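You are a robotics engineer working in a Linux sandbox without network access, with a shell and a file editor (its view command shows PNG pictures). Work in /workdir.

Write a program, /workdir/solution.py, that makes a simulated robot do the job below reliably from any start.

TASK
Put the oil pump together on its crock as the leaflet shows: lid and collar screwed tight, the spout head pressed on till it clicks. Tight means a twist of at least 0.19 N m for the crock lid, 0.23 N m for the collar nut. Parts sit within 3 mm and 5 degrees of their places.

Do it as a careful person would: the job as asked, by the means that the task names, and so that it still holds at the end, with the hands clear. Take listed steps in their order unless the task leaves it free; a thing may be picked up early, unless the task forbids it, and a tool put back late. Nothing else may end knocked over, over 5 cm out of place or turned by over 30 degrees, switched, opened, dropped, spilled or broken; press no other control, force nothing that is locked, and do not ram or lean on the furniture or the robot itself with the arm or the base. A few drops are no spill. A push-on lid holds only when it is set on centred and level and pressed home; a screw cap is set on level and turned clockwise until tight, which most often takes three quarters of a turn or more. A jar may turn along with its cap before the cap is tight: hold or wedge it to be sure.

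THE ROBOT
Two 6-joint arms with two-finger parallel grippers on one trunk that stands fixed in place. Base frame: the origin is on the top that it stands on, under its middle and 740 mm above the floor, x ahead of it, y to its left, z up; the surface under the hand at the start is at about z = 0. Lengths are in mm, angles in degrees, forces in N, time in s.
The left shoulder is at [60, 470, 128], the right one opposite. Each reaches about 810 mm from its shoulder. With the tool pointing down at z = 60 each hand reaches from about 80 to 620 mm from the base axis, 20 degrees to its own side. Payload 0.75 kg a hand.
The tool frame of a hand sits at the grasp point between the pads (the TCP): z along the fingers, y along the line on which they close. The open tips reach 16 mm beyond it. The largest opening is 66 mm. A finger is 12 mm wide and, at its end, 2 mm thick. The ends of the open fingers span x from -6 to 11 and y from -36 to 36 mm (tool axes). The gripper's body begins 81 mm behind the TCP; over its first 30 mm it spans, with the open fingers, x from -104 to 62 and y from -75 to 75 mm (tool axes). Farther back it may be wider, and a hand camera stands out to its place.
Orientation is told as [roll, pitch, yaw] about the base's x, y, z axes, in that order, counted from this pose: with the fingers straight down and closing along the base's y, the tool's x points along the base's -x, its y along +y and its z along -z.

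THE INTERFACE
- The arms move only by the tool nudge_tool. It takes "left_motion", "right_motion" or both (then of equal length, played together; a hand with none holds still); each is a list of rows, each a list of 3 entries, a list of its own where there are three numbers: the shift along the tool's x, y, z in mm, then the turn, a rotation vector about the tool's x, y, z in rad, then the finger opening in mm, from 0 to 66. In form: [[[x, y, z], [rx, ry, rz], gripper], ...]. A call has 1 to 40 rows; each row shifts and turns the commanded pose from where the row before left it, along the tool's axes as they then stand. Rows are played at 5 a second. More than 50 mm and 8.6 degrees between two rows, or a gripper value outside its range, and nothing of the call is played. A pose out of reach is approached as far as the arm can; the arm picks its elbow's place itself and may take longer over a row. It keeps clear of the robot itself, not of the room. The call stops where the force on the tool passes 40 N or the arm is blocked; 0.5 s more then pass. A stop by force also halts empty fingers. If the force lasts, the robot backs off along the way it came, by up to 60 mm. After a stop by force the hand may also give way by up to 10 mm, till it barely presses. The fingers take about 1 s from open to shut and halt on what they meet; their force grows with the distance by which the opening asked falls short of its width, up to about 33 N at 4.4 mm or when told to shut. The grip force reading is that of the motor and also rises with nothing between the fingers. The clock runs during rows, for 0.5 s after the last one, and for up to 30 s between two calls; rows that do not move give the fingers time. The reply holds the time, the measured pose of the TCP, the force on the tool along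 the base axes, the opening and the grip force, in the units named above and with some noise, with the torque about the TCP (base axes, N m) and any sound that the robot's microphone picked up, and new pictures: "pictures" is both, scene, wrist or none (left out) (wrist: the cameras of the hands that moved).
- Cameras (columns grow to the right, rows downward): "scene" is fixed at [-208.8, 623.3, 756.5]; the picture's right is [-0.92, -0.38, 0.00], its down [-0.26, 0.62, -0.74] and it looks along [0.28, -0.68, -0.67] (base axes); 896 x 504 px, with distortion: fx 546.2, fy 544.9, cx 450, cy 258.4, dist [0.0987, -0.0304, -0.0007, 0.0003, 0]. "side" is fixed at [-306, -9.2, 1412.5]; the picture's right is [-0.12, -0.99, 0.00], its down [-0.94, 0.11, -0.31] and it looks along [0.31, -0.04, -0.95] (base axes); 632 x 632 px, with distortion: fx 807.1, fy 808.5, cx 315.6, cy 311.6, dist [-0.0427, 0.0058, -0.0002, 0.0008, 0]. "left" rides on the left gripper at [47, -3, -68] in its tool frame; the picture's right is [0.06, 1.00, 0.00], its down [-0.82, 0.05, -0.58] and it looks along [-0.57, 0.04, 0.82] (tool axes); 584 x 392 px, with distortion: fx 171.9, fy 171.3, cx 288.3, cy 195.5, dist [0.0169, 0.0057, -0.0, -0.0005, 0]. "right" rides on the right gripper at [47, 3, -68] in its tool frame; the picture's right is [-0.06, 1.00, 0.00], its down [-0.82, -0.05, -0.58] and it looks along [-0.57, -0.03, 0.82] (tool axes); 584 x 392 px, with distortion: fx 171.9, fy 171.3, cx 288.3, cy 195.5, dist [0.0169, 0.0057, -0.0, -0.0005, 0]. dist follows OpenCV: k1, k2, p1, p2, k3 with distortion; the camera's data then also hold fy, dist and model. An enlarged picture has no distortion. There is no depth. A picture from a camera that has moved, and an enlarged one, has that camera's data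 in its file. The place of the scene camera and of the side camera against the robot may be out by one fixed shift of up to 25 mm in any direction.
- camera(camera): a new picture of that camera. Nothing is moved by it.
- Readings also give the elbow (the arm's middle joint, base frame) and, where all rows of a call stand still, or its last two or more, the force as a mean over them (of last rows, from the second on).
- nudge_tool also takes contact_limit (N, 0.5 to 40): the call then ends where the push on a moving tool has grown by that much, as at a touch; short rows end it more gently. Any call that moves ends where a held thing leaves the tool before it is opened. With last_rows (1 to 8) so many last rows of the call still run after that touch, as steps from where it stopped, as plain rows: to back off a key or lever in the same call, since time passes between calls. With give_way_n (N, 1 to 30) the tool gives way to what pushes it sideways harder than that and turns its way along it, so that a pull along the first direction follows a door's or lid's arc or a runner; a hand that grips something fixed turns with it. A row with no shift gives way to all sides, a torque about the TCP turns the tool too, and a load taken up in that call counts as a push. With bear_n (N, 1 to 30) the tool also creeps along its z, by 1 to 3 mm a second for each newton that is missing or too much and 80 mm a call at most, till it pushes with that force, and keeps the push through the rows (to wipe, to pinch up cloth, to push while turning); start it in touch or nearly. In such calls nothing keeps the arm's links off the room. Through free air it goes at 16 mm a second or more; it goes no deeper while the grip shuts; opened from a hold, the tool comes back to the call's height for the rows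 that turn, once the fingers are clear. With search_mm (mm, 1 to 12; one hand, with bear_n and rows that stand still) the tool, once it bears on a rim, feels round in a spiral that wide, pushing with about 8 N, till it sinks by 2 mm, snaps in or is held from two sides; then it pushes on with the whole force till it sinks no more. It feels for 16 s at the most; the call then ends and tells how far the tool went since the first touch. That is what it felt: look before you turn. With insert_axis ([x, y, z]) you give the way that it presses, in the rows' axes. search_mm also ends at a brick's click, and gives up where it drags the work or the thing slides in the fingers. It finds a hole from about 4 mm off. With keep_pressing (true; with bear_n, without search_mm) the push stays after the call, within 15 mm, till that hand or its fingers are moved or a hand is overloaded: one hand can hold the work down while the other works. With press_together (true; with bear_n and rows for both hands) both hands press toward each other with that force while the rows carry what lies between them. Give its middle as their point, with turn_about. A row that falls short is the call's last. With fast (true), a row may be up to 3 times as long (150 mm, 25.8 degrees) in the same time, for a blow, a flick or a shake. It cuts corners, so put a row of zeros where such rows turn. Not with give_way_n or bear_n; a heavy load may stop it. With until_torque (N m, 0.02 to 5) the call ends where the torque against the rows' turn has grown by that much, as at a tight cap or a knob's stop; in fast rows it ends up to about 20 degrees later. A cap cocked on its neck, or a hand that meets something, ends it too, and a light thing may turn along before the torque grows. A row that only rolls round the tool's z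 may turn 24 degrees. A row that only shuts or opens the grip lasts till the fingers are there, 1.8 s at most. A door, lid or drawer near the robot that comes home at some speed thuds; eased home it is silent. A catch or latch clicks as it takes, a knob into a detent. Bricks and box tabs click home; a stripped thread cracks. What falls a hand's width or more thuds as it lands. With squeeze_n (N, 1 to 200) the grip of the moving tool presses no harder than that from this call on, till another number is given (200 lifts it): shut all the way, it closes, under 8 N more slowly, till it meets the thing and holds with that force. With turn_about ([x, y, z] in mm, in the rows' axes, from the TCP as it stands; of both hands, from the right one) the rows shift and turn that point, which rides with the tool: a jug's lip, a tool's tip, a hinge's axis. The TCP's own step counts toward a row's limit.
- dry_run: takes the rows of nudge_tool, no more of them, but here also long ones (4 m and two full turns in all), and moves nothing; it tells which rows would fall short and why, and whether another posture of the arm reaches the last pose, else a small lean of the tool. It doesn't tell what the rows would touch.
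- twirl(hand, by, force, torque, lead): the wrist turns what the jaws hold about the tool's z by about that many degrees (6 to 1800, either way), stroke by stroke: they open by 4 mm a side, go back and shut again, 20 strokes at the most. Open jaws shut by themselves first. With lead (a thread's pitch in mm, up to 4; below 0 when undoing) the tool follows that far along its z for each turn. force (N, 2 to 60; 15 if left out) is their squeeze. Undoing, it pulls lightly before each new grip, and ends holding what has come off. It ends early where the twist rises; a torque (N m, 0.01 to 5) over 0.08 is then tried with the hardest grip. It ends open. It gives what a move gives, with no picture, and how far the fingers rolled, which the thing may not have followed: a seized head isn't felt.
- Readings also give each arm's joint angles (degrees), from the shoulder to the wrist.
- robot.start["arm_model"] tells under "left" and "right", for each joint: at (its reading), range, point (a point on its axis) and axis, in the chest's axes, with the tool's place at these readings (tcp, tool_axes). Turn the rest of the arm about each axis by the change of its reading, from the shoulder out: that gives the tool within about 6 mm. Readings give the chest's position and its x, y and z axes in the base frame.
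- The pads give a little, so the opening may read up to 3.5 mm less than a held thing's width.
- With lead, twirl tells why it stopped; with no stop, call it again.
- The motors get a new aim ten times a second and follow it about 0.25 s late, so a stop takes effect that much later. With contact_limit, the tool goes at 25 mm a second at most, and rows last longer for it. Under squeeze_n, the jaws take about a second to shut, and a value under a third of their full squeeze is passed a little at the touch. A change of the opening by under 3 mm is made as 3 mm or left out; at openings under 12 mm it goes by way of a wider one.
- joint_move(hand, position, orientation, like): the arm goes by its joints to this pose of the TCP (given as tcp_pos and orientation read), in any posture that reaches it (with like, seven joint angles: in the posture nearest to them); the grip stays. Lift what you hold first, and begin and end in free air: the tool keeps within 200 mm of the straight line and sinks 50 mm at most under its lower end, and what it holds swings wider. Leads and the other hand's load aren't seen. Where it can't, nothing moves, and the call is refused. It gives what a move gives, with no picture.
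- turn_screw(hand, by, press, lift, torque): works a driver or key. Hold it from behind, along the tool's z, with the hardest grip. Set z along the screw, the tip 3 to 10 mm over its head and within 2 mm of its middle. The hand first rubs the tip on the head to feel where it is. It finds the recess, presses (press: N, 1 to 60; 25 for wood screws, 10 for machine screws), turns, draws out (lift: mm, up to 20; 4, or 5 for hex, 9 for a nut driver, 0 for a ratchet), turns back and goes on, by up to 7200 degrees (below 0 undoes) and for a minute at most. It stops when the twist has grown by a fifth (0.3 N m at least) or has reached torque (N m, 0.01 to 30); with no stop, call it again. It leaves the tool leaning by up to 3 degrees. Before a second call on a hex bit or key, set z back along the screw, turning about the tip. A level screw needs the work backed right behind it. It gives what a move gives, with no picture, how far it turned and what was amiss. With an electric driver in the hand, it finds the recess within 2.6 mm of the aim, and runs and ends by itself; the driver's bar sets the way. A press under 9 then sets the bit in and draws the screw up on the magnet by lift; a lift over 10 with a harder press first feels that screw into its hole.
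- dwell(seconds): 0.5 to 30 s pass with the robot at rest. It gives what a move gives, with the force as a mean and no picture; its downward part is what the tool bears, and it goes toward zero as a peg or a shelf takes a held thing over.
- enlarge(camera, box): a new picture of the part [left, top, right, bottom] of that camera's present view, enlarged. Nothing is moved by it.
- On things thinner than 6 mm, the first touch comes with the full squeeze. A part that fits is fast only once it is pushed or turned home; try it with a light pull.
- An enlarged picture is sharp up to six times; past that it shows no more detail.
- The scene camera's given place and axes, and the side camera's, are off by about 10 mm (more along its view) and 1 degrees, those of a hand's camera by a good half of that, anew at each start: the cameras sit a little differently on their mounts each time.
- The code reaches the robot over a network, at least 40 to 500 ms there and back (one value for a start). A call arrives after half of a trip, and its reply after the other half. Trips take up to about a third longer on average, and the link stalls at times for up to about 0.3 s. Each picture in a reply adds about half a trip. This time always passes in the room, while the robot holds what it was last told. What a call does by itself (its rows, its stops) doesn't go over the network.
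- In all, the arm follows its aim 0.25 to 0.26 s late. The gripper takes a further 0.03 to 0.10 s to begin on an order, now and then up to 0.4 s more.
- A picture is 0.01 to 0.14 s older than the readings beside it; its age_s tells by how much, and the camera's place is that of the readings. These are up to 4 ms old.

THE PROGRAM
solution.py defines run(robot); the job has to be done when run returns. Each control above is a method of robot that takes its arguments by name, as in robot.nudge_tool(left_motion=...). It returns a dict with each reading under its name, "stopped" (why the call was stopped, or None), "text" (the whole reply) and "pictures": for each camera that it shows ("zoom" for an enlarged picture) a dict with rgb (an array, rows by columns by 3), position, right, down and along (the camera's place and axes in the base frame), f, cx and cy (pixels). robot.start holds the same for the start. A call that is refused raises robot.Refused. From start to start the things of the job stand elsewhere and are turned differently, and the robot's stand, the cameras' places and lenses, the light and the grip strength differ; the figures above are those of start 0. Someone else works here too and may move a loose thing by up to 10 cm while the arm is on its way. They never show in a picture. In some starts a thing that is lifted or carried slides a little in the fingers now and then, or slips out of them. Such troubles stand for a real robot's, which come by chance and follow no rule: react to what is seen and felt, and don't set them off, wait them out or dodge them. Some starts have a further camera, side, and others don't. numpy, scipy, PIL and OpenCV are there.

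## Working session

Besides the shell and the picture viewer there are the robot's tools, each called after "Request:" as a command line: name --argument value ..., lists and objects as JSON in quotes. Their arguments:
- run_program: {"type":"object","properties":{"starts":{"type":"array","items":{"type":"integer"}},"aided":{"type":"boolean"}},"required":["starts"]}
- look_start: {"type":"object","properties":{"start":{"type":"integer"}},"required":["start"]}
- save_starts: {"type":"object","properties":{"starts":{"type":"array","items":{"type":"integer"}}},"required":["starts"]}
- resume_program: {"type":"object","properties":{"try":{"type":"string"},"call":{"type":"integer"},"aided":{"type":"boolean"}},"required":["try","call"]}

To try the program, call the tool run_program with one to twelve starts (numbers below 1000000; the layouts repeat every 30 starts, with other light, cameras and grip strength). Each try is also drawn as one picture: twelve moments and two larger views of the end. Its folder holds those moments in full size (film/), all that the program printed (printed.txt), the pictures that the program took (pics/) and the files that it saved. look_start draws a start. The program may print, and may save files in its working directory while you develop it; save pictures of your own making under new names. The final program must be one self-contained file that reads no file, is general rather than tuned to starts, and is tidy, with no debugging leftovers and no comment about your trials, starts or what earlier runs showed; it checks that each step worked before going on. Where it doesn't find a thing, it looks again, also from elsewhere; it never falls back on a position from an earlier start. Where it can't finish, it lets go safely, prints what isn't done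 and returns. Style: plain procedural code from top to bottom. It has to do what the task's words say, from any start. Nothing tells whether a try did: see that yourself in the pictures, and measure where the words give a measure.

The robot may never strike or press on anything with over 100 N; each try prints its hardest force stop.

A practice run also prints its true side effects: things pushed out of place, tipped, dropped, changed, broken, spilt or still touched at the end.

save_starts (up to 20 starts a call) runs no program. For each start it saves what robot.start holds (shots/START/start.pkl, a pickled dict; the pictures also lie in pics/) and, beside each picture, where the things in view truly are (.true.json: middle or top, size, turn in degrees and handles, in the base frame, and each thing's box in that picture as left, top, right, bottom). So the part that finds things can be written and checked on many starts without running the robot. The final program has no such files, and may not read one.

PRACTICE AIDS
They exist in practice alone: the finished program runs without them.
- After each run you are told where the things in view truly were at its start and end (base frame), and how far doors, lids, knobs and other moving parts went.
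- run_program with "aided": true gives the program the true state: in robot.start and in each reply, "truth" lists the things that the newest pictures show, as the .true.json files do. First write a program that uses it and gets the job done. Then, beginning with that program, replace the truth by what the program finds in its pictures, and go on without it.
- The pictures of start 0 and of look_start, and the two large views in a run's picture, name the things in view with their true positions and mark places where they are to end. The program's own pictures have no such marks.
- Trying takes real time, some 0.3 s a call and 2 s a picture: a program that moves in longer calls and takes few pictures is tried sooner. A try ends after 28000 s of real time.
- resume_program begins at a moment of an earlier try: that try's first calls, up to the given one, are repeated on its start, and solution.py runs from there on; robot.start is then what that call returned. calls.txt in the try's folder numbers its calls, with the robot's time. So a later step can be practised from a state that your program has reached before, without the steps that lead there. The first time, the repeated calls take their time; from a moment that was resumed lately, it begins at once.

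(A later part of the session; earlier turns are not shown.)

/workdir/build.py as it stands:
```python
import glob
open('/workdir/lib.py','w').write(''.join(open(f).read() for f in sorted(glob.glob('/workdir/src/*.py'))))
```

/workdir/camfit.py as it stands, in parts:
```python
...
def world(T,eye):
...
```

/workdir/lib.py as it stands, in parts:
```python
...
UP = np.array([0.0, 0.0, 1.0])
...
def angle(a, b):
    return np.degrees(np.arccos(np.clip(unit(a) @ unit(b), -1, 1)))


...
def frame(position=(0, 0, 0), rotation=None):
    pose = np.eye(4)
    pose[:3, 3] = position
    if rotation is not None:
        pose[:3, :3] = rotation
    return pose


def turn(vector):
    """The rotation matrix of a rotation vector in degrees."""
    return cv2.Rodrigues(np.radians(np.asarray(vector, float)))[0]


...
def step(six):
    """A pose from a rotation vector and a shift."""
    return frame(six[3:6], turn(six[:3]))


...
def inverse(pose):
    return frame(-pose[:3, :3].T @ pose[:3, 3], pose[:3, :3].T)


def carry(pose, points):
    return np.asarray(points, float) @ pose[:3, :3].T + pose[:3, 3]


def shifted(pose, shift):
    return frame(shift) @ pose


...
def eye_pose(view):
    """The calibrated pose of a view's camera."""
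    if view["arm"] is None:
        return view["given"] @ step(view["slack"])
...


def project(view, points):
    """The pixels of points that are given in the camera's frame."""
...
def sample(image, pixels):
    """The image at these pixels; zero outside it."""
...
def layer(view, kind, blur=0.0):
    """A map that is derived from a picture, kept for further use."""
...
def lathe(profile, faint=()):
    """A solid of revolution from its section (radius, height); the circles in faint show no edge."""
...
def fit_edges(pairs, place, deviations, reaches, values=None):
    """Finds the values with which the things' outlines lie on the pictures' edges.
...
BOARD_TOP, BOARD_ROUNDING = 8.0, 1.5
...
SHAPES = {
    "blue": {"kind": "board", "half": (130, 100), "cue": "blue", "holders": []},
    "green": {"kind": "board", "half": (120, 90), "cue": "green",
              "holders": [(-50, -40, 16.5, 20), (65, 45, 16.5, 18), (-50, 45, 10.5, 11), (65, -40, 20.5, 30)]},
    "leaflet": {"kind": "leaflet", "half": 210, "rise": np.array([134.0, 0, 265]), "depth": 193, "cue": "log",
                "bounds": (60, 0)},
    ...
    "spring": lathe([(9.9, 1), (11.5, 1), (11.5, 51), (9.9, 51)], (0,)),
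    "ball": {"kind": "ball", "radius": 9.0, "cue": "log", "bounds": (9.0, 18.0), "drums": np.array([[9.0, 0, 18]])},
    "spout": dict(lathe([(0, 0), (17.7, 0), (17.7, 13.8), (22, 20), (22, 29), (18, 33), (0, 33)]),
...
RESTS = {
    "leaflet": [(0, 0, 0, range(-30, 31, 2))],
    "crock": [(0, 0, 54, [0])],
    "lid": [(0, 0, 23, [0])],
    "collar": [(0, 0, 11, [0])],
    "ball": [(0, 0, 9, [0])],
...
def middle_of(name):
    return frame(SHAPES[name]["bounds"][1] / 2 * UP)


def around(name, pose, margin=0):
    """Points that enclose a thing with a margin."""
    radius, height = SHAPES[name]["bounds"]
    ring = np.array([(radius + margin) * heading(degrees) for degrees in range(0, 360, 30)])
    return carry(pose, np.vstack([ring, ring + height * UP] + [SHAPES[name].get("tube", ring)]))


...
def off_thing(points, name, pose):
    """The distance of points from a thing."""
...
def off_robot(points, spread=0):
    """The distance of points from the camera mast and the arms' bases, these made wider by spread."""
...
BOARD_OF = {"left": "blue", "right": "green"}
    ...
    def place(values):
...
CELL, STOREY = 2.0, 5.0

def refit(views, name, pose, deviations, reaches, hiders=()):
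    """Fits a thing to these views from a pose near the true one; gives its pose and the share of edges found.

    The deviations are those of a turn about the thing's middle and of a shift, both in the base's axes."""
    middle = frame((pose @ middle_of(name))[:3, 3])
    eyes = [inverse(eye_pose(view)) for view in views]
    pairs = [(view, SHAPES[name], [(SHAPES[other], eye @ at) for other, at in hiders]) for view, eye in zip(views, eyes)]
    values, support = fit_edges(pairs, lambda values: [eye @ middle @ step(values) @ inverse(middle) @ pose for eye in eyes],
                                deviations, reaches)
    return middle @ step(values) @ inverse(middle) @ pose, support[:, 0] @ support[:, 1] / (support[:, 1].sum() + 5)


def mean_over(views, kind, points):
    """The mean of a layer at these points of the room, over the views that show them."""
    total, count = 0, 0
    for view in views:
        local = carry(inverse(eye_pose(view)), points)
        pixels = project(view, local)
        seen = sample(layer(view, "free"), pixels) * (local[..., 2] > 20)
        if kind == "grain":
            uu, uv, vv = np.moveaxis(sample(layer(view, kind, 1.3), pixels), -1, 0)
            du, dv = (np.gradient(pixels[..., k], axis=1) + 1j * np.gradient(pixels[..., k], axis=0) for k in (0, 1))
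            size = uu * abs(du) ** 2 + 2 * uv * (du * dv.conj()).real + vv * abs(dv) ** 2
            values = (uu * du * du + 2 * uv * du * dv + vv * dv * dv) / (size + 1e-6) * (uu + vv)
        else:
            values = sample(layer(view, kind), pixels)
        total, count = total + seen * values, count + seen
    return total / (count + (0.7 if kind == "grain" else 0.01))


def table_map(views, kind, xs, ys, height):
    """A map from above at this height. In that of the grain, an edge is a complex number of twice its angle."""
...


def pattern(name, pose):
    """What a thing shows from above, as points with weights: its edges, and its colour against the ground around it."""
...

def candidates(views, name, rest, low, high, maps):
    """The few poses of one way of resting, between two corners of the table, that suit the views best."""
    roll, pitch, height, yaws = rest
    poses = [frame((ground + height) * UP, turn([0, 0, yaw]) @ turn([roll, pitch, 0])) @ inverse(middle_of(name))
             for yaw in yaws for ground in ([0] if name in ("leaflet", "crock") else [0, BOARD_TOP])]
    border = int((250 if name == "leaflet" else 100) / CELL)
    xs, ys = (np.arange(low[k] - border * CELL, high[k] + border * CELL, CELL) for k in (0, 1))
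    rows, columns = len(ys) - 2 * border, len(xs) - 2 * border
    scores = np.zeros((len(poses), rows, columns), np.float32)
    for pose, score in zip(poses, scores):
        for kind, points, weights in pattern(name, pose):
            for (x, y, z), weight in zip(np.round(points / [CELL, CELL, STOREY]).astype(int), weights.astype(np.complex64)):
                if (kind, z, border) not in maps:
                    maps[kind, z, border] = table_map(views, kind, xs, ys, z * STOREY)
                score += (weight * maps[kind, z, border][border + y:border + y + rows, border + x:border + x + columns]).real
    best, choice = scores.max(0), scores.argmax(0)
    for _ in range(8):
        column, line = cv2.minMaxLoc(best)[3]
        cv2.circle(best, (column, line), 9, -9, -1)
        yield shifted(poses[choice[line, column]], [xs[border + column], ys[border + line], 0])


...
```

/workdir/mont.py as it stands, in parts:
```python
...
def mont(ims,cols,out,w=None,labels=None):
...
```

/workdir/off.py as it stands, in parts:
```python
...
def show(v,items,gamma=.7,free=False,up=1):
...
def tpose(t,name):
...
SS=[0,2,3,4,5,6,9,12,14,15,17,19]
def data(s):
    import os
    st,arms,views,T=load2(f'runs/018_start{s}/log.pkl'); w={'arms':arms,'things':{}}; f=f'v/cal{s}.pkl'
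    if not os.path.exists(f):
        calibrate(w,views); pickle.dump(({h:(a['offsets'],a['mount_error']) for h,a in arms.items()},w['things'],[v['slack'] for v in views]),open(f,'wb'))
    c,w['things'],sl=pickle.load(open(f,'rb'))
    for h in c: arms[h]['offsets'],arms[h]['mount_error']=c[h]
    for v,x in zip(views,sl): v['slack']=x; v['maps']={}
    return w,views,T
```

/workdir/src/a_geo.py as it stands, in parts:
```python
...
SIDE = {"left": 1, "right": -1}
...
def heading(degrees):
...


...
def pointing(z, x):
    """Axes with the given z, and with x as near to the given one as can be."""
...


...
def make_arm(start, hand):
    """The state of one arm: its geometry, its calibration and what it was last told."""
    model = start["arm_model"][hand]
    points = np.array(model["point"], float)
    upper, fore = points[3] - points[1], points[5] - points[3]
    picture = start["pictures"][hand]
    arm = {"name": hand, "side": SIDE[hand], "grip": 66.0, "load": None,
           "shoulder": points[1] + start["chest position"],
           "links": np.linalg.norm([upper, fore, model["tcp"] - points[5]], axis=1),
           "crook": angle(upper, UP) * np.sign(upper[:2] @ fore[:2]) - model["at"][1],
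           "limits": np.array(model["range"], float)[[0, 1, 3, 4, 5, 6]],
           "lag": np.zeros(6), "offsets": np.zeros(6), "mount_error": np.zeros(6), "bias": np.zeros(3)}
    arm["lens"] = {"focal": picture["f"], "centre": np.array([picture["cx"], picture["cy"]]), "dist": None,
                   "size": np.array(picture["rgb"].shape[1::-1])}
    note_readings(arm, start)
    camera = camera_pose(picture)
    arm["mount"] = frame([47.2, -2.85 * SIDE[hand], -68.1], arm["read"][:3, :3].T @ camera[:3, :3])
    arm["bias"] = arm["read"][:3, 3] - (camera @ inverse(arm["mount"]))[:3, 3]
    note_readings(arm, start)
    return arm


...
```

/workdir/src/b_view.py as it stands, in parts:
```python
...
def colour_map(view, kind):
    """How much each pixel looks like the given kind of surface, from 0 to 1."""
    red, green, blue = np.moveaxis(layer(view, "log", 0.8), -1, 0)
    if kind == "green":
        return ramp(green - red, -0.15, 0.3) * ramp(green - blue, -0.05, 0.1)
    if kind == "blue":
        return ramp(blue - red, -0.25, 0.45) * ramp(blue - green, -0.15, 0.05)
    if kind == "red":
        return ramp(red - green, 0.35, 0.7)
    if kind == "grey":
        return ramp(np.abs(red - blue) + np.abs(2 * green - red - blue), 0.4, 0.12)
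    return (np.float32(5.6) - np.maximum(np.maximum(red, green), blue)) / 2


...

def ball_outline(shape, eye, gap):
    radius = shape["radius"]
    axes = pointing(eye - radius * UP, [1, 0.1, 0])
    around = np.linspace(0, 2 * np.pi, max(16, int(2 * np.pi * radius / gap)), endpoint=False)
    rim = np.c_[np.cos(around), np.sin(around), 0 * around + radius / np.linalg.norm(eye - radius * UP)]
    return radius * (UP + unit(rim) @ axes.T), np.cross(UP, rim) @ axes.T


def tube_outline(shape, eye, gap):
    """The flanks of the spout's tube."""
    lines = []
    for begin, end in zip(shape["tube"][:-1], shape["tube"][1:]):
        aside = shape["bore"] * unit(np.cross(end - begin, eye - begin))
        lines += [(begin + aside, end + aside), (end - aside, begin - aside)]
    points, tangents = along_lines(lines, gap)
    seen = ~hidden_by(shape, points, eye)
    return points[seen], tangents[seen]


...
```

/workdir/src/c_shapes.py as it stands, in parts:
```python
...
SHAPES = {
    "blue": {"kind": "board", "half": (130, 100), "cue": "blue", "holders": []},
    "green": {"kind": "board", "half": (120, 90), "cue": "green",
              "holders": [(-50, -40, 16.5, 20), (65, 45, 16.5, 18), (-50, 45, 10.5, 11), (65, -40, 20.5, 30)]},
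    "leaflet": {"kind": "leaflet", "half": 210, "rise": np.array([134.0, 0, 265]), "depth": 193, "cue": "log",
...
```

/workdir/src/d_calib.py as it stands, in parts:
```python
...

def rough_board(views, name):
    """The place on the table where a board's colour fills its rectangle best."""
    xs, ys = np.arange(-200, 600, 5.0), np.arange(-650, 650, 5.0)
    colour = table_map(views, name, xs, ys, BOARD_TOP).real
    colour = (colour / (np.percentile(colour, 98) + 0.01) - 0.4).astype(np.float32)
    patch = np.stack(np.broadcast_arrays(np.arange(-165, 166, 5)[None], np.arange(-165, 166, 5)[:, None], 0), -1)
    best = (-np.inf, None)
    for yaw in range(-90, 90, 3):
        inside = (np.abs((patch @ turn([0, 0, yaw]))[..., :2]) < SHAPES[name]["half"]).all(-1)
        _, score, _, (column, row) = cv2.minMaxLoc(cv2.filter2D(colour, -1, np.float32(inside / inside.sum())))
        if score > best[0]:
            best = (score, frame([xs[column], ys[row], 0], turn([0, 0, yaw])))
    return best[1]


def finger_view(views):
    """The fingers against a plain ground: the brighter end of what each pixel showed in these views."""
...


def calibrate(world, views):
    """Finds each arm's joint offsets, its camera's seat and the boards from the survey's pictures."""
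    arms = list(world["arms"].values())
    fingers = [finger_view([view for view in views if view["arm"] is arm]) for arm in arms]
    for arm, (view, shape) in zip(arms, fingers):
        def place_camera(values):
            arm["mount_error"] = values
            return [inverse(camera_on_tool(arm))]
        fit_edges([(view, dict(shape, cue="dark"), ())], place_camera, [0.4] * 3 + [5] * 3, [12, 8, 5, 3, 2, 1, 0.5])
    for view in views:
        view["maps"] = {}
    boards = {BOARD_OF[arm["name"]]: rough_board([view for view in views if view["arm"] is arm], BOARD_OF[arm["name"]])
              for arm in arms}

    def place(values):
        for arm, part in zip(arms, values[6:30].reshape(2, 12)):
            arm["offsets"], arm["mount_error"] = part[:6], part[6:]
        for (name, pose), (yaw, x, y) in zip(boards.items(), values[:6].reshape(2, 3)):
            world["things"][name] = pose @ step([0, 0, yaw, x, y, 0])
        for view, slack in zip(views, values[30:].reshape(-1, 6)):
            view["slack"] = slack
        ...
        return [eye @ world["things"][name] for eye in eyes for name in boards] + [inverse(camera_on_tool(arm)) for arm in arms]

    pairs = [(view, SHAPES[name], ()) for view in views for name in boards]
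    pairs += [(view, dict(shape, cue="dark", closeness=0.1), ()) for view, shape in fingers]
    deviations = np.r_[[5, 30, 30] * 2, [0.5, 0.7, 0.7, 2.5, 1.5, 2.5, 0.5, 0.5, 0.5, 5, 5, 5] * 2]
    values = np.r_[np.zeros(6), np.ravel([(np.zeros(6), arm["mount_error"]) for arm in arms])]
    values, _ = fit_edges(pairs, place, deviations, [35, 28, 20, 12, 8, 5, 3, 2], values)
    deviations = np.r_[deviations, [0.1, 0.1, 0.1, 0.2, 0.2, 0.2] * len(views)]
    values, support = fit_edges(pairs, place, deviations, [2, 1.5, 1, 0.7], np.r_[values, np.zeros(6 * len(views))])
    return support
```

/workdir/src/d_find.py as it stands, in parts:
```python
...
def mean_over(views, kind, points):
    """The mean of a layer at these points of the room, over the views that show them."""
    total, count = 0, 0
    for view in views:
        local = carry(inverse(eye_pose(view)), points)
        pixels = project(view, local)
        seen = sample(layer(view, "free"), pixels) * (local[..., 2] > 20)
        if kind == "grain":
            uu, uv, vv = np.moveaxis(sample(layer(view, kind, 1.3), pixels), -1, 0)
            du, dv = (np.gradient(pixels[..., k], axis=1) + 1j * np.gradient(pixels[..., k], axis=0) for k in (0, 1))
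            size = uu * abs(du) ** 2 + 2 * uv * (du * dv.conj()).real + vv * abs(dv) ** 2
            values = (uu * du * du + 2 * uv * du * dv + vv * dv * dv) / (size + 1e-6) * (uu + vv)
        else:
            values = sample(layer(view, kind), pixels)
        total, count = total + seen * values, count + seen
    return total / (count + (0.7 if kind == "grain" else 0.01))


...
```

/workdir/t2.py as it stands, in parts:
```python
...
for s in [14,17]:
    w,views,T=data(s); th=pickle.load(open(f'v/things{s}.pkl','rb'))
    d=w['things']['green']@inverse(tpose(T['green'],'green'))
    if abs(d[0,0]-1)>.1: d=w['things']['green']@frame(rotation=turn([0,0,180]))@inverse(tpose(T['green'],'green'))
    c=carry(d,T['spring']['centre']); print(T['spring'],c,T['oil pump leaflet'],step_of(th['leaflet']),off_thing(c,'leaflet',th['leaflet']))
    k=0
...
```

View /workdir/v/a.png

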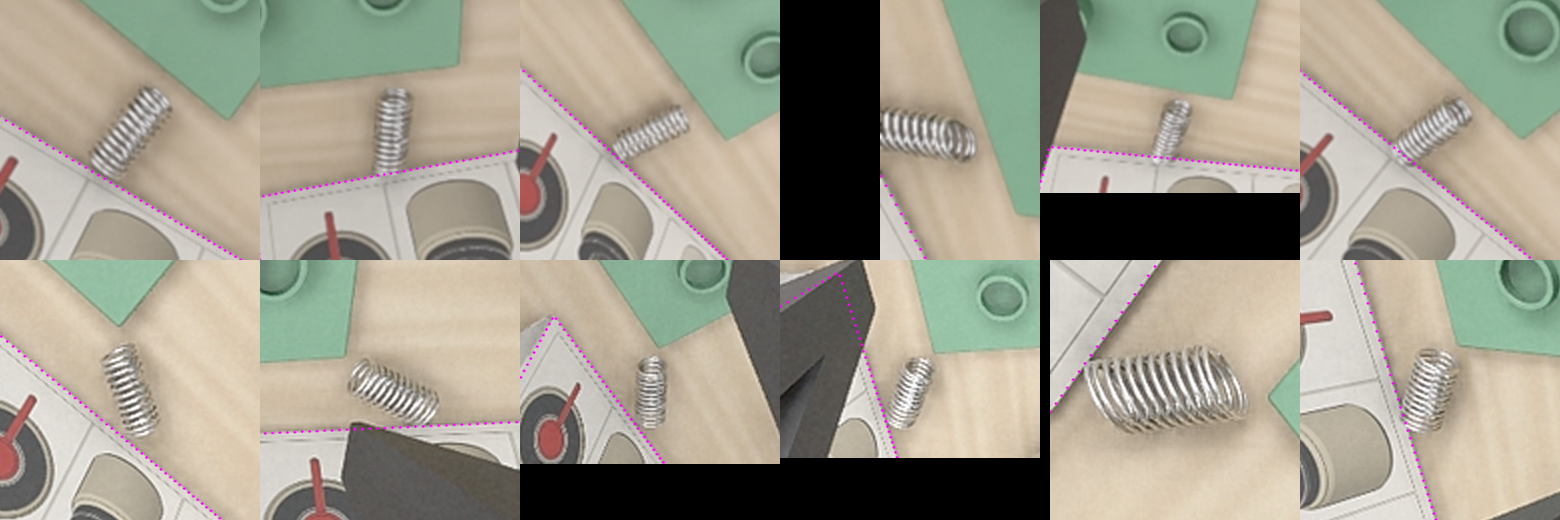

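```bash
cd /workdir; python - <<'EOF'
s=open('src/d_find.py').read()
a=s.index('def refit('); b=s.index('def mean_over(')
s=s[:a]+'''def refit(views, parts, about, deviations, reaches, hiders=()):
    """Fits things, given as (name, pose), to these views as one body; gives its move and the share of edges found.

    The deviations are those of a turn and a shift of the frame about."""
    pairs, seen_at = [], []
    for view in views:
        eye = inverse(eye_pose(view))
        for name, pose in parts:
            pairs.append((view, SHAPES[name], [(SHAPES[other], eye @ at) for other, at in [*parts, *hiders] if other != name]))
            seen_at.append((eye @ about, inverse(about) @ pose))
    values, support = fit_edges(pairs, lambda values: [eye @ step(values) @ pose for eye, pose in seen_at], deviations, reaches)
    return about @ step(values) @ inverse(about), support[:, 0] @ support[:, 1] / (support[:, 1].sum() + 5)


'''+s[b:]
a=s.index('def candidates(')
s=s[:a]+'''def off_others(world, points, name):
    """The distance of points from the robot and from all things but the boards and the named one."""
    return np.min([off_robot(points)] + [off_thing(points, other, pose) for other, pose in world["things"].items()
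                                         if other != name and SHAPES[other]["kind"] != "board"], 0)


def candidates(world, views, name, rest, near, reach, maps):
    """The two poses of one way of resting, within reach of a place on the table, that suit the views best."""
    roll, pitch, height, yaws = rest
    poses = [frame((ground + height) * UP, turn([0, 0, yaw]) @ turn([roll, pitch, 0])) @ inverse(middle_of(name))
             for yaw in yaws for ground in ([0] if name in ("leaflet", "crock") else [0, BOARD_TOP])]
    border, size = int((250 if name == "leaflet" else 100) / CELL), int(2 * reach / CELL)
    xs, ys = (near[k] - reach + CELL * np.arange(-border, size + border) for k in (0, 1))
    scores = np.zeros((len(poses), size, size), np.float32)
    for pose, score in zip(poses, scores):
        for kind, points, weights in pattern(name, pose):
            for (x, y, z), weight in zip(np.round(points / [CELL, CELL, STOREY]).astype(int), weights.astype(np.complex64)):
                if (kind, z, border) not in maps:
                    maps[kind, z, border] = table_map(views, kind, xs, ys, z * STOREY)
                score += (weight * maps[kind, z, border][border + y:, border + x:][:size, :size]).real
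    places = np.stack(np.broadcast_arrays(xs[None, border:-border], ys[border:-border, None], 0), -1)
    best = scores.max(0) - (off_others(world, places + height * UP, name) < 5) - remoteness(places, near)
    for _ in range(2):
        column, line = cv2.minMaxLoc(best)[3]
        cv2.circle(best, (column, line), 9, -9, -1)
        yield shifted(poses[scores[:, line, column].argmax()], places[line, column])


def remoteness(points, near):
    """What counts against a find that lies far from where the thing was looked for."""
    return np.maximum(np.linalg.norm((points - near)[..., :2], axis=-1) - 150, 0) / 1000


def ground_under(world, point):
    """The height of what a thing stands on at this place."""
    on_board = min(off_thing(np.r_[point[:2], 0], name, world["things"][name]) for name in BOARD_OF.values()) < 4.5
    return BOARD_TOP if on_board else 0.0


def fit_resting(world, views, name, pose, reaches):
    """Fits a thing that rests somewhere; gives a score and its pose. One that can only stand level is held to the ground."""
    if name == "leaflet":
        deviations = [0.01, 0.01, 3, 8, 8, 1]
    elif name in ("lid", "collar", "spout") or is_lying(pose):
        deviations = [4, 4, 4, 5, 5, 2]
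    else:
        deviations = [0.01, 0.01, 0.01, 5, 5, 0.1]
        pose = frame(np.r_[pose[:2, 3], 0 if name == "crock" else ground_under(world, pose[:3, 3])])
    change, support = refit(views, [(name, pose)], frame(centre_of(name, pose)), deviations, reaches)
    pose = change @ pose
    contrast = sum(mean_over(views, kind, points) @ weights for kind, points, weights in pattern(name, pose)[1:])
    return support + contrast, pose


def search(world, views, name, near, reach, maps):
    """The poses that a thing may have within reach of a place on the table, the likeliest first."""
    found = [fit_resting(world, views, name, pose, [8, 6, 6, 4, 4, 3, 2, 1.5])
             for rest in RESTS[name] for pose in candidates(world, views, name, rest, near, reach, maps)]
    found.sort(key=lambda entry: remoteness(entry[1][:3, 3], near) - entry[0])
    return [pose for _, pose in found]
'''
open('src/d_find.py','w').write(s)
s=open('src/c_shapes.py').read()
s=s.replace('''def around(name''','''def centre_of(name, pose):
    return (pose @ middle_of(name))[:3, 3]


def top_of(name, pose):
    return carry(pose, SHAPES[name]["bounds"][1] * UP)


def is_lying(pose):
    return pose[2, 2] < 0.8


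def end_for_end(name):
    return middle_of(name) @ step([180, 0, 0, 0, 0, 0]) @ inverse(middle_of(name))


def around(name''')
s=s.replace('''"bounds": (9.0, 18.0), "drums": np.array([[9.0, 0, 18]])}''','''"bounds": (9.0, 18.0), "drums": [(9.0, 0, 18)]}''')
s=s.replace('''"ball": {"kind": "ball", "radius": 9.0, "cue": "log", "bounds": (9.0, 18.0), "drums": [(9.0, 0, 18)]},''','''"ball": dict(lathe([(0, 0), (6.4, 2.6), (9, 9), (6.4, 15.4), (0, 18)]), kind="ball", radius=9.0),''')
open('src/c_shapes.py','w').write(s)
EOF
cat > t.py <<'EOF'
from off import *
import lib,sys
F=[]; f0=lib.fit_resting
def f1(*a):
    r=f0(*a); F.append(r); return r
lib.fit_resting=f1
for s in map(int,sys.argv[1:]):
    w,views,T=data(s); t=time.time(); out=[]; M={'left':{},'right':{},'both':{}}; ims=[]
    for n,h in [('leaflet','both'),('spout','left'),('lid','left'),('collar','left'),('barrel','right'),('rod','right'),('spring','right'),('ball','right')]:
        V=[v for v in views if h in('both',v['arm']['name'])]
        near,reach=(np.array([350.,0,0]),200) if h=='both' else (w['things'][BOARD_OF[h]][:3,3],260)
        F.clear(); P=search(w,V,n,near,reach,M[h])[0]; w['things'][n]=P; tc=np.array(T[n if n!='leaflet' else 'oil pump leaflet']['centre'])
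        c=carry(P,{'spout':[30,0,16.5],'leaflet':[96,0,133]}.get(n,middle_of(n)[:3,3])); sc=[x for x,Q in F if Q is P][0]
        oth=[x-remoteness(Q[:3,3],near) for x,Q in F if np.linalg.norm(Q[:3,3]-P[:3,3])>5 or (n in('spout','barrel','rod') and angle(Q[:3,2],P[:3,2])>15)]
        out.append('%s %.2f/%.2f %s t%d/%d'%(n[:3],sc,max(oth,default=0),str((c-tc).round().astype(int).tolist()).replace(' ',''),angle(P[:3,2],UP),T[n]['tilt'] if n in T else 0))
    print(s,'|'.join(out),round(time.time()-t),flush=True)
    pickle.dump(w['things'],open(f'v/things{s}.pkl','wb'))
EOF
python build.py; (timeout 550 python t.py 0 2 3 4 5 6 > v/o1.txt 2>&1 &) ; timeout 550 python t.py 9 12 14 15 17 19 > v/o2.txt 2>&1; sleep 10; cat v/o1.txt v/o2.txt
```

```text
0 lea 1.02/1.00 [6,-2,5] t0/0|spo 1.18/0.93 [1,-3,0] t0/0|lid 0.90/0.40 [4,-1,1] t0/0|col 0.80/0.44 [3,-4,1] t11/13|bar 0.84/0.49 [6,-6,1] t0/0|rod 1.01/0.48 [7,-5,0] t0/0|spr 0.85/0.61 [7,-3,-1] t0/0|bal 0.59/0.55 [5,0,0] t0/40 22
2 lea 1.01/0.93 [2,5,6] t0/0|spo 1.18/0.67 [3,-3,-1] t0/0|lid 1.00/0.58 [3,-3,0] t0/0|col 0.90/0.44 [3,-2,1] t12/13|bar 0.94/0.42 [-1,7,1] t0/0|rod 1.06/0.53 [-1,7,0] t0/0|spr 0.87/0.56 [0,7,0] t0/0|bal 0.74/0.47 [0,6,0] t0/0 22
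3 lea 0.99/0.98 [5,-2,5] t0/0|spo 1.13/0.69 [5,1,0] t12/13|lid 0.92/0.40 [5,-2,1] t0/0|col 0.78/0.33 [4,-1,1] t1/0|bar 0.80/0.43 [1,-5,1] t0/0|rod 1.01/0.39 [1,-5,0] t0/0|spr 0.81/0.54 [3,-6,0] t0/0|bal 0.53/0.47 [-1,-3,0] t0/0 23
4 lea 1.09/0.95 [-5,-8,6] t0/0|spo 1.16/0.66 [0,-4,0] t0/0|lid 0.96/0.42 [-3,-6,1] t0/0|col 0.98/0.35 [-4,-4,1] t0/0|bar 1.02/0.47 [-10,1,0] t0/0|rod 1.12/0.36 [-9,3,0] t0/0|spr 0.86/0.69 [-6,4,-1] t89/90|bal 0.58/0.53 [-8,7,0] t0/0 22
5 lea 0.93/0.87 [1,-1,5] t0/0|spo 1.19/0.68 [2,0,0] t0/0|lid 0.98/0.34 [2,-3,1] t0/0|col 0.94/0.36 [-1,-4,1] t12/13|bar 0.87/0.41 [1,-2,0] t0/0|rod 1.13/0.50 [1,-2,0] t0/0|spr 0.88/0.62 [2,-1,-1] t0/0|bal 0.55/0.50 [4,1,0] t0/0 21
6 lea 1.06/1.04 [6,-6,5] t0/0|spo 1.19/0.77 [8,-1,-1] t0/0|lid 1.06/0.00 [6,-1,1] t8/9|col 1.02/0.30 [7,-1,0] t0/0|bar 0.82/0.56 [5,-3,-1] t88/90|rod 1.10/0.53 [4,-4,0] t0/0|spr 0.82/0.59 [5,-3,-1] t89/90|bal 0.90/0.58 [6,-3,0] t0/0 21
9 lea 0.93/0.92 [-2,6,6] t0/0|spo 1.17/0.87 [-2,1,0] t25/25|lid 0.91/0.42 [-2,0,1] t0/0|col 0.95/0.41 [-2,1,1] t0/0|bar 0.91/0.49 [-3,-1,0] t0/0|rod 1.09/0.42 [-4,-1,0] t0/0|spr 0.84/0.73 [-4,0,0] t88/90|bal 0.51/0.50 [-29,-49,0] t0/0 22
12 lea 1.05/1.03 [7,-5,5] t0/0|spo 1.21/0.68 [4,1,0] t0/0|lid 1.03/0.55 [5,1,1] t0/0|col 0.99/0.45 [4,0,1] t1/0|bar 0.79/0.47 [12,-2,2] t85/90|rod 1.07/0.49 [8,-2,0] t0/0|spr 0.92/0.54 [8,-1,0] t0/0|bal 0.83/0.51 [8,-2,0] t0/0 22
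14 lea 1.02/0.99 [5,-1,5] t0/0|spo 1.16/0.66 [5,4,-1] t0/0|lid 0.89/0.43 [5,4,1] t0/0|col 0.90/0.37 [4,4,0] t0/0|bar 0.94/0.47 [4,0,0] t0/0|rod 1.11/0.47 [4,0,0] t0/0|spr 0.60/0.41 [-6,1,-2] t109/90|bal 0.66/0.44 [4,0,0] t0/0 23
15 lea 1.01/0.98 [-1,-7,5] t0/0|spo 1.02/0.66 [0,0,0] t78/79|lid 0.92/0.42 [1,-1,1] t0/0|col 0.81/0.45 [0,0,1] t14/15|bar 0.94/0.45 [-4,-5,0] t0/0|rod 1.08/0.54 [-4,-3,0] t0/0|spr 0.94/0.54 [-3,-4,0] t0/0|bal 0.62/0.55 [-5,1,0] t0/0 22
17 lea 1.04/1.04 [1,-7,6] t0/0|spo 1.16/0.65 [5,-1,0] t0/0|lid 0.91/0.41 [3,-2,1] t0/0|col 0.89/0.41 [3,0,0] t0/0|bar 0.95/0.39 [-3,-5,-1] t87/87|rod 1.14/0.47 [-2,-3,0] t0/0|spr 0.73/0.38 [1,-5,-1] t88/90|bal 0.68/0.58 [-3,0,0] t0/0 22
19 lea 0.99/0.84 [8,3,6] t0/0|spo 1.15/0.68 [2,2,0] t0/0|lid 0.93/0.36 [3,2,0] t0/0|col 0.87/0.42 [4,1,0] t0/0|bar 0.85/0.42 [11,0,1] t0/0|rod 0.99/0.54 [10,-1,0] t0/0|spr 0.73/0.61 [9,2,-1] t0/0|bal 0.61/0.47 [6,2,0] t0/0 21
```

```bash
cd /workdir; cat > t2.py <<'EOF'
from off import *
ims=[]
for s in [9,3,4,5,15,6,12]:
    w,views,T=data(s)
    d=w['things']['green']@inverse(tpose(T['green'],'green'))
    if abs(d[0,0]-1)>.1: d=w['things']['green']@frame(rotation=turn([0,0,180]))@inverse(tpose(T['green'],'green'))
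    c=carry(d,T['ball']['centre']); k=0; R=[v for v in views if v['arm']['name']=='right']
    P=frame(c-9*UP); pt=pattern('ball',P); sc,Q=fit_resting(w,R,'ball',P,[8,6,6,4,4,3,2,1.5]);pt=pattern('ball',Q)
    print(s,round(sc,2),[(mean_over(R,k_,p)@x).round(2) for k_,p,x in pt[1:]],Q[:3,3]-P[:3,3])
    for v in R:
        u=project(v,carry(inverse(eye_pose(v)),c))
        if sample(layer(v,'free'),u[None])[0]>.9 and k<8:
            im=cv2.copyMakeBorder(show(v,[],up=4,gamma=1),200,200,200,200,0); x,y=(4*u+200).astype(int); ims.append(im[y-70:y+70,x-70:x+70]); k+=1
    ims+=[ims[0]*0]*(8-k)
mont(ims,8,'v/a.png',120)
EOF
python t2.py
```

```text
9 0.49 [np.float64(0.2), np.float64(-0.05)] [2.39 2.39 0.02]
3 0.59 [np.float64(0.16), np.float64(0.0)] [ 3.27 -1.16  0.01]
4 0.58 [np.float64(0.21), np.float64(0.0)] [-1.6   4.65  0.03]
5 0.54 [np.float64(0.24), np.float64(-0.14)] [3.49 2.73 0.01]
15 0.62 [np.float64(0.21), np.float64(-0.0)] [-2.42  3.27  0.05]
6 0.9 [np.float64(0.31), np.float64(-0.05)] [-0.6   0.56 -0.04]
12 0.82 [np.float64(0.36), np.float64(0.0)] [-0.06 -0.14 -0.01]
```

View /workdir/v/a.png

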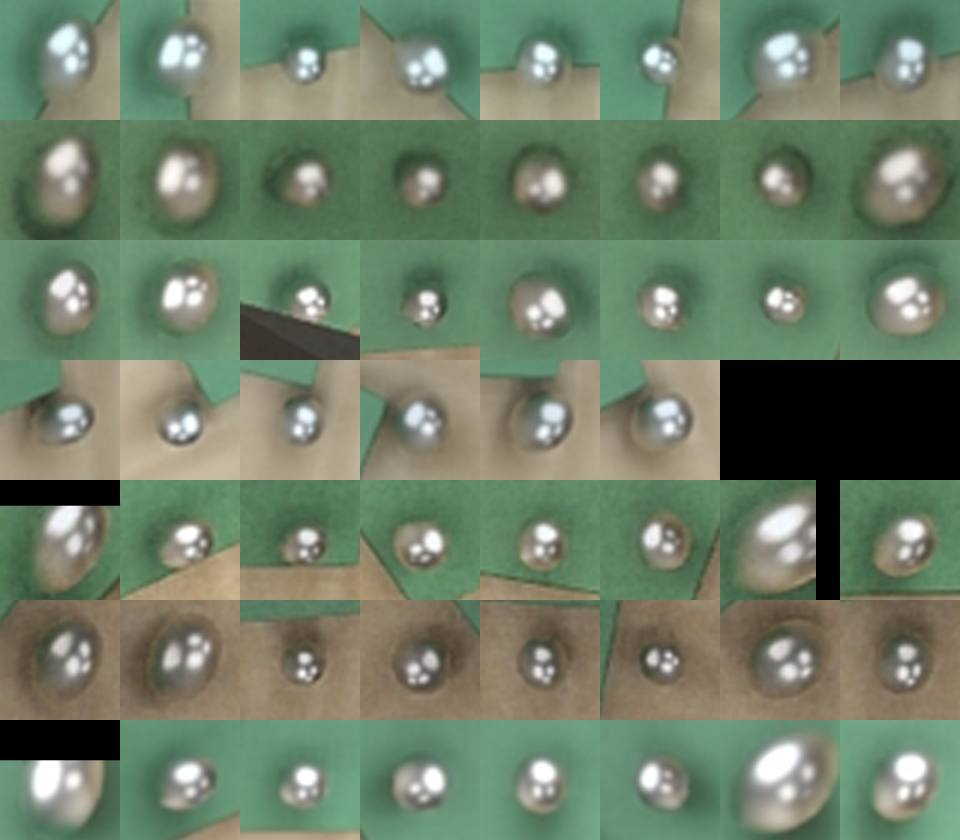

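```bash
cd /workdir; python - <<'EOF'
s=open('src/b_view.py').read()
a=s.index('def ball_outline('); b=s.index('def tube_outline(')
s=s[:a]+'''def ball_outline(shape, eye, gap):
    """The rim of the disc in which the ball mirrors the room; outside it the ball mirrors the table."""
    axes = pointing(eye - shape["mirror"][1] * UP, [1, 0.1, 0])
    rim = np.array([heading(degrees) for degrees in range(0, 360, 12)])
    return shape["mirror"][1] * UP + shape["mirror"][0] * rim @ axes.T, np.cross(UP, rim) @ axes.T


'''+s[b:]
s=s.replace('''    red, green, blue = np.moveaxis(layer(view, "log", 0.8), -1, 0)
''','''    red, green, blue = np.moveaxis(layer(view, "log", 0.8) - view["arm"]["cast"], -1, 0)
''')
open('src/b_view.py','w').write(s)
s=open('src/c_shapes.py').read()
s=s.replace('kind="ball", radius=9.0)','kind="ball", cue="grey", mirror=(6.5, 12))')
open('src/c_shapes.py','w').write(s)
s=open('src/a_geo.py').read()
s=s.replace('''"grip": 66.0, "load": None,''','''"grip": 66.0, "load": None, "cast": np.zeros(3, np.float32),''')
open('src/a_geo.py','w').write(s)
EOF
python build.py; cat > t2.py <<'EOF'
from off import *
for s in SS:
    w,views,T=data(s); out=[]
    for h in SIDE:
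        V=[v for v in views if v['arm']['name']==h]; m=layer(V[0],'free')<.5; m=cv2.erode(m.astype(np.uint8),np.ones((25,25)))>0; m[:10]=0;m[-10:]=0;m[:,:10]=0;m[:,-10:]=0
        f=np.log(np.mean([np.exp(v['log'][m]).mean(0)-15 for v in V],0))
        b=w['things'][BOARD_OF[h]]; g=np.stack(np.meshgrid(np.linspace(-90,90,9),np.linspace(-60,60,7),[8.]),-1).reshape(-1,3); vals=[]; wd=[]
        g2=np.stack(np.meshgrid(np.linspace(170,300,9),SIDE[h]*np.linspace(380,520,7),[0.]),-1).reshape(-1,3)
        for v in V:
            for P,o in ((carry(b,g),vals),(g2,wd)):
                L=carry(inverse(eye_pose(v)),P); u=project(v,L); ok=(sample(layer(v,'free'),u)>.99)&(L[:,2]>20); o+=list(sample(v['log'],u)[ok])
        c=lambda m:'%.2f %5.2f %5.2f'%(m.mean(),m[0]-m[2],2*m[1]-m[0]-m[2])
        out.append('fing '+c(f)+' board '+c(np.median(vals,0))+' wood '+c(np.median(wd,0)))
    print('%2d'%s,' || '.join(out))
EOF
python t2.py
```

```text
 0 fing 3.64  0.20  0.03 board 4.89 -0.45  0.03 wood 5.15  0.32  0.07 || fing 3.80  0.31 -0.01 board 4.82  0.06  0.48 wood 5.09  0.42  0.03
 2 fing 3.45  0.10  0.03 board 4.75 -0.52  0.02 wood 5.04  0.26  0.07 || fing 3.97  0.05  0.02 board 4.86 -0.09  0.56 wood 5.04  0.31  0.08
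 3 fing 3.68  0.34 -0.01 board 4.86 -0.40  0.01 wood 5.12  0.43  0.05 || fing 3.88  0.25  0.03 board 4.76 -0.01  0.55 wood 5.06  0.37  0.06
 4 fing 3.73  0.20  0.03 board 4.97 -0.44  0.03 wood 5.24  0.32  0.08 || fing 3.84  0.16  0.02 board 4.89 -0.07  0.52 wood 5.13  0.28  0.03
 5 fing 3.60  0.21  0.01 board 4.73 -0.34 -0.04 wood 5.11  0.34  0.05 || fing 3.81  0.01  0.03 board 4.83 -0.16  0.54 wood 5.07  0.21  0.05
 6 fing 3.37  0.17  0.03 board 4.76 -0.48  0.04 wood 5.04  0.30  0.07 || fing 3.41  0.18  0.04 board 4.63 -0.09  0.56 wood 4.86  0.33  0.06
 9 fing 3.48  0.22  0.02 board 4.74 -0.40 -0.02 wood 5.04  0.32  0.06 || fing 3.79 -0.01  0.10 board 4.86 -0.19  0.58 wood 5.14  0.17  0.12
12 fing 3.73  0.15  0.06 board 4.83 -0.44  0.06 wood 5.14  0.31  0.10 || fing 4.27  0.01 -0.02 board 4.94 -0.12  0.51 wood 5.10  0.25  0.04
14 fing 3.69  0.19  0.00 board 4.93 -0.45  0.01 wood 5.20  0.31  0.06 || fing 3.82  0.11 -0.01 board 4.88 -0.10  0.50 wood 5.10  0.26  0.01
15 fing 3.85  0.22  0.02 board 4.96 -0.45  0.04 wood 5.22  0.35  0.07 || fing 4.02  0.17  0.04 board 4.86 -0.04  0.59 wood 5.06  0.30  0.08
17 fing 3.95  0.17  0.04 board 5.18 -0.44  0.04 wood 5.43  0.28  0.10 || fing 3.96  0.08  0.01 board 4.95 -0.11  0.49 wood 5.12  0.23  0.04
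19 fing 3.64  0.14  0.03 board 4.89 -0.52  0.04 wood 5.15  0.26  0.08 || fing 3.89  0.15  0.06 board 4.80 -0.08  0.60 wood 5.06  0.33  0.09
```

```bash
cd /workdir; python - <<'EOF'
s=open('src/b_view.py').read()
s=s.replace('''np.abs(2 * green - red - blue), 0.4, 0.12)''','''np.abs(2 * green - red - blue), 0.32, 0.08)''')
open('src/b_view.py','w').write(s)
s=open('src/c_shapes.py').read()
s=s.replace('''"cue": "blue", "holders": []}''','''"cue": "blue", "colour": (-0.25, 0.01, 0.24), "holders": []}''')
s=s.replace('''"cue": "green",
''','''"cue": "green", "colour": (-0.15, 0.18, -0.03),
''')
open('src/c_shapes.py','w').write(s)
s=open('src/d_find.py').read()
s=s.replace('''        total, count = total + seen * values, count + seen
    return total / (count + (0.7 if kind == "grain" else 0.01))''','''        total, count = total + seen.T * values.T, count + seen.T
    return (total / (count + (0.7 if kind == "grain" else 0.01))).T''')
open('src/d_find.py','w').write(s)
s=open('src/d_calib.py').read()
s=s.replace('''    values, support = fit_edges(pairs, place, deviations, [2, 1.5, 1, 0.7], np.r_[values, np.zeros(6 * len(views))])
    return support
''','''    _, support = fit_edges(pairs, place, deviations, [2, 1.5, 1, 0.7], np.r_[values, np.zeros(6 * len(views))])
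    return support


def balance_colours(world, views):
    """Finds the colour cast of each hand's camera from the board on its side."""
    for hand, name in BOARD_OF.items():
        spots = carry(world["things"][name], [(x, y, BOARD_TOP) for x in range(-90, 91, 30) for y in range(-60, 61, 30)])
        colour = np.median(mean_over(views_of(views, hand), "log", spots), 0)
        world["arms"][hand]["cast"] = np.float32(colour - colour.mean() - SHAPES[name]["colour"])
    for view in views:
        view["maps"] = {}
''')
s=s.replace('''def rough_board(''','''def views_of(views, hand):
    return [view for view in views if view["arm"]["name"] == hand]


def rough_board(''')
s=s.replace('''[finger_view([view for view in views if view["arm"] is arm]) for arm in arms]''','''[finger_view(views_of(views, arm["name"])) for arm in arms]''')
s=s.replace('''    boards = {BOARD_OF[arm["name"]]: rough_board([view for view in views if view["arm"] is arm], BOARD_OF[arm["name"]])
              for arm in arms}''','''    boards = {name: rough_board(views_of(views, hand), name) for hand, name in BOARD_OF.items()}''')
open('src/d_calib.py','w').write(s)
s=open('off.py').read()
s=s.replace("    return w,views,T","    balance_colours(w,views)\n    return w,views,T")
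open('off.py','w').write(s)
EOF
python build.py; sed -i "s/\[('leaflet','both'),('spout','left'),('lid','left'),('collar','left'),/[('leaflet','both'),('collar','left'),/" t.py; (timeout 550 python t.py 0 2 3 4 5 6 > v/o1.txt 2>&1 &) ; timeout 550 python t.py 9 12 14 15 17 19 > v/o2.txt 2>&1; sleep 10; cat v/o1.txt v/o2.txt | cut -d'|' -f1-9 | sed 's/lea[^|]*|//'
```

```text
0 col 0.80/0.42 [3,-4,1] t11/13|bar 0.88/0.48 [6,-6,1] t0/0|rod 1.09/0.50 [7,-5,0] t0/0|spr 0.95/0.64 [7,-3,-1] t0/0|bal 0.91/0.00 [6,-4,0] t0/40 16
2 col 0.92/0.45 [3,-2,1] t12/13|bar 0.94/0.42 [-1,7,1] t0/0|rod 1.04/0.54 [-1,7,0] t0/0|spr 0.83/0.55 [0,7,0] t0/0|bal 0.71/0.41 [2,7,0] t0/0 15
3 col 0.79/0.36 [4,-1,1] t1/0|bar 0.85/0.44 [1,-5,1] t0/0|rod 1.04/0.39 [1,-5,0] t0/0|spr 0.85/0.57 [3,-6,0] t0/0|bal 1.09/0.56 [2,-5,0] t0/0 16
4 col 0.97/0.35 [-4,-4,1] t0/0|bar 1.03/0.48 [-10,1,0] t0/0|rod 1.11/0.36 [-9,3,0] t0/0|spr 0.84/0.70 [-6,4,-1] t89/90|bal 0.86/0.00 [-7,3,0] t0/0 15
5 col 0.92/0.33 [-1,-4,1] t12/13|bar 0.95/0.39 [1,-2,0] t0/0|rod 1.12/0.52 [1,-2,0] t0/0|spr 0.95/0.54 [2,-1,-1] t0/0|bal 0.92/0.57 [1,-2,0] t0/0 15
6 col 0.99/0.30 [7,-1,0] t0/0|bar 0.83/0.56 [5,-3,-1] t88/90|rod 1.10/0.55 [4,-4,0] t0/0|spr 0.83/0.60 [5,-3,-1] t89/90|bal 0.91/0.57 [5,-3,0] t0/0 16
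9 col 0.91/0.40 [-2,1,1] t0/0|bar 0.96/0.39 [-3,-1,0] t0/0|rod 1.13/0.43 [-4,-1,0] t0/0|spr 0.82/0.71 [-4,0,0] t88/90|bal 0.73/0.42 [-4,-1,0] t0/0 16
12 col 0.95/0.46 [4,0,1] t1/0|bar 0.82/0.46 [12,-2,2] t85/90|rod 1.04/0.45 [8,-2,0] t0/0|spr 0.86/0.52 [8,-1,0] t0/0|bal 0.90/0.45 [7,-2,0] t0/0 15
14 col 0.88/0.37 [4,4,0] t0/0|bar 0.98/0.45 [4,0,0] t0/0|rod 1.10/0.52 [4,0,0] t0/0|spr 0.76/0.64 [4,0,1] t88/90|bal 0.96/0.50 [4,0,0] t0/0 15
15 col 0.82/0.46 [0,0,1] t14/15|bar 0.97/0.47 [-4,-5,0] t0/0|rod 1.09/0.56 [-4,-3,0] t0/0|spr 0.98/0.54 [-3,-4,0] t0/0|bal 1.10/0.61 [-3,-3,0] t0/0 15
17 col 0.87/0.41 [3,0,0] t0/0|bar 1.00/0.37 [-3,-5,-1] t87/87|rod 1.13/0.47 [-2,-3,0] t0/0|spr 0.73/0.38 [1,-5,-1] t88/90|bal 0.88/0.41 [-1,-3,0] t0/0 16
19 col 0.90/0.43 [4,1,0] t0/0|bar 0.88/0.41 [11,0,1] t0/0|rod 1.00/0.54 [10,-1,0] t0/0|spr 0.75/0.62 [9,2,-1] t0/0|bal 1.05/0.57 [8,-1,0] t0/0 16
```

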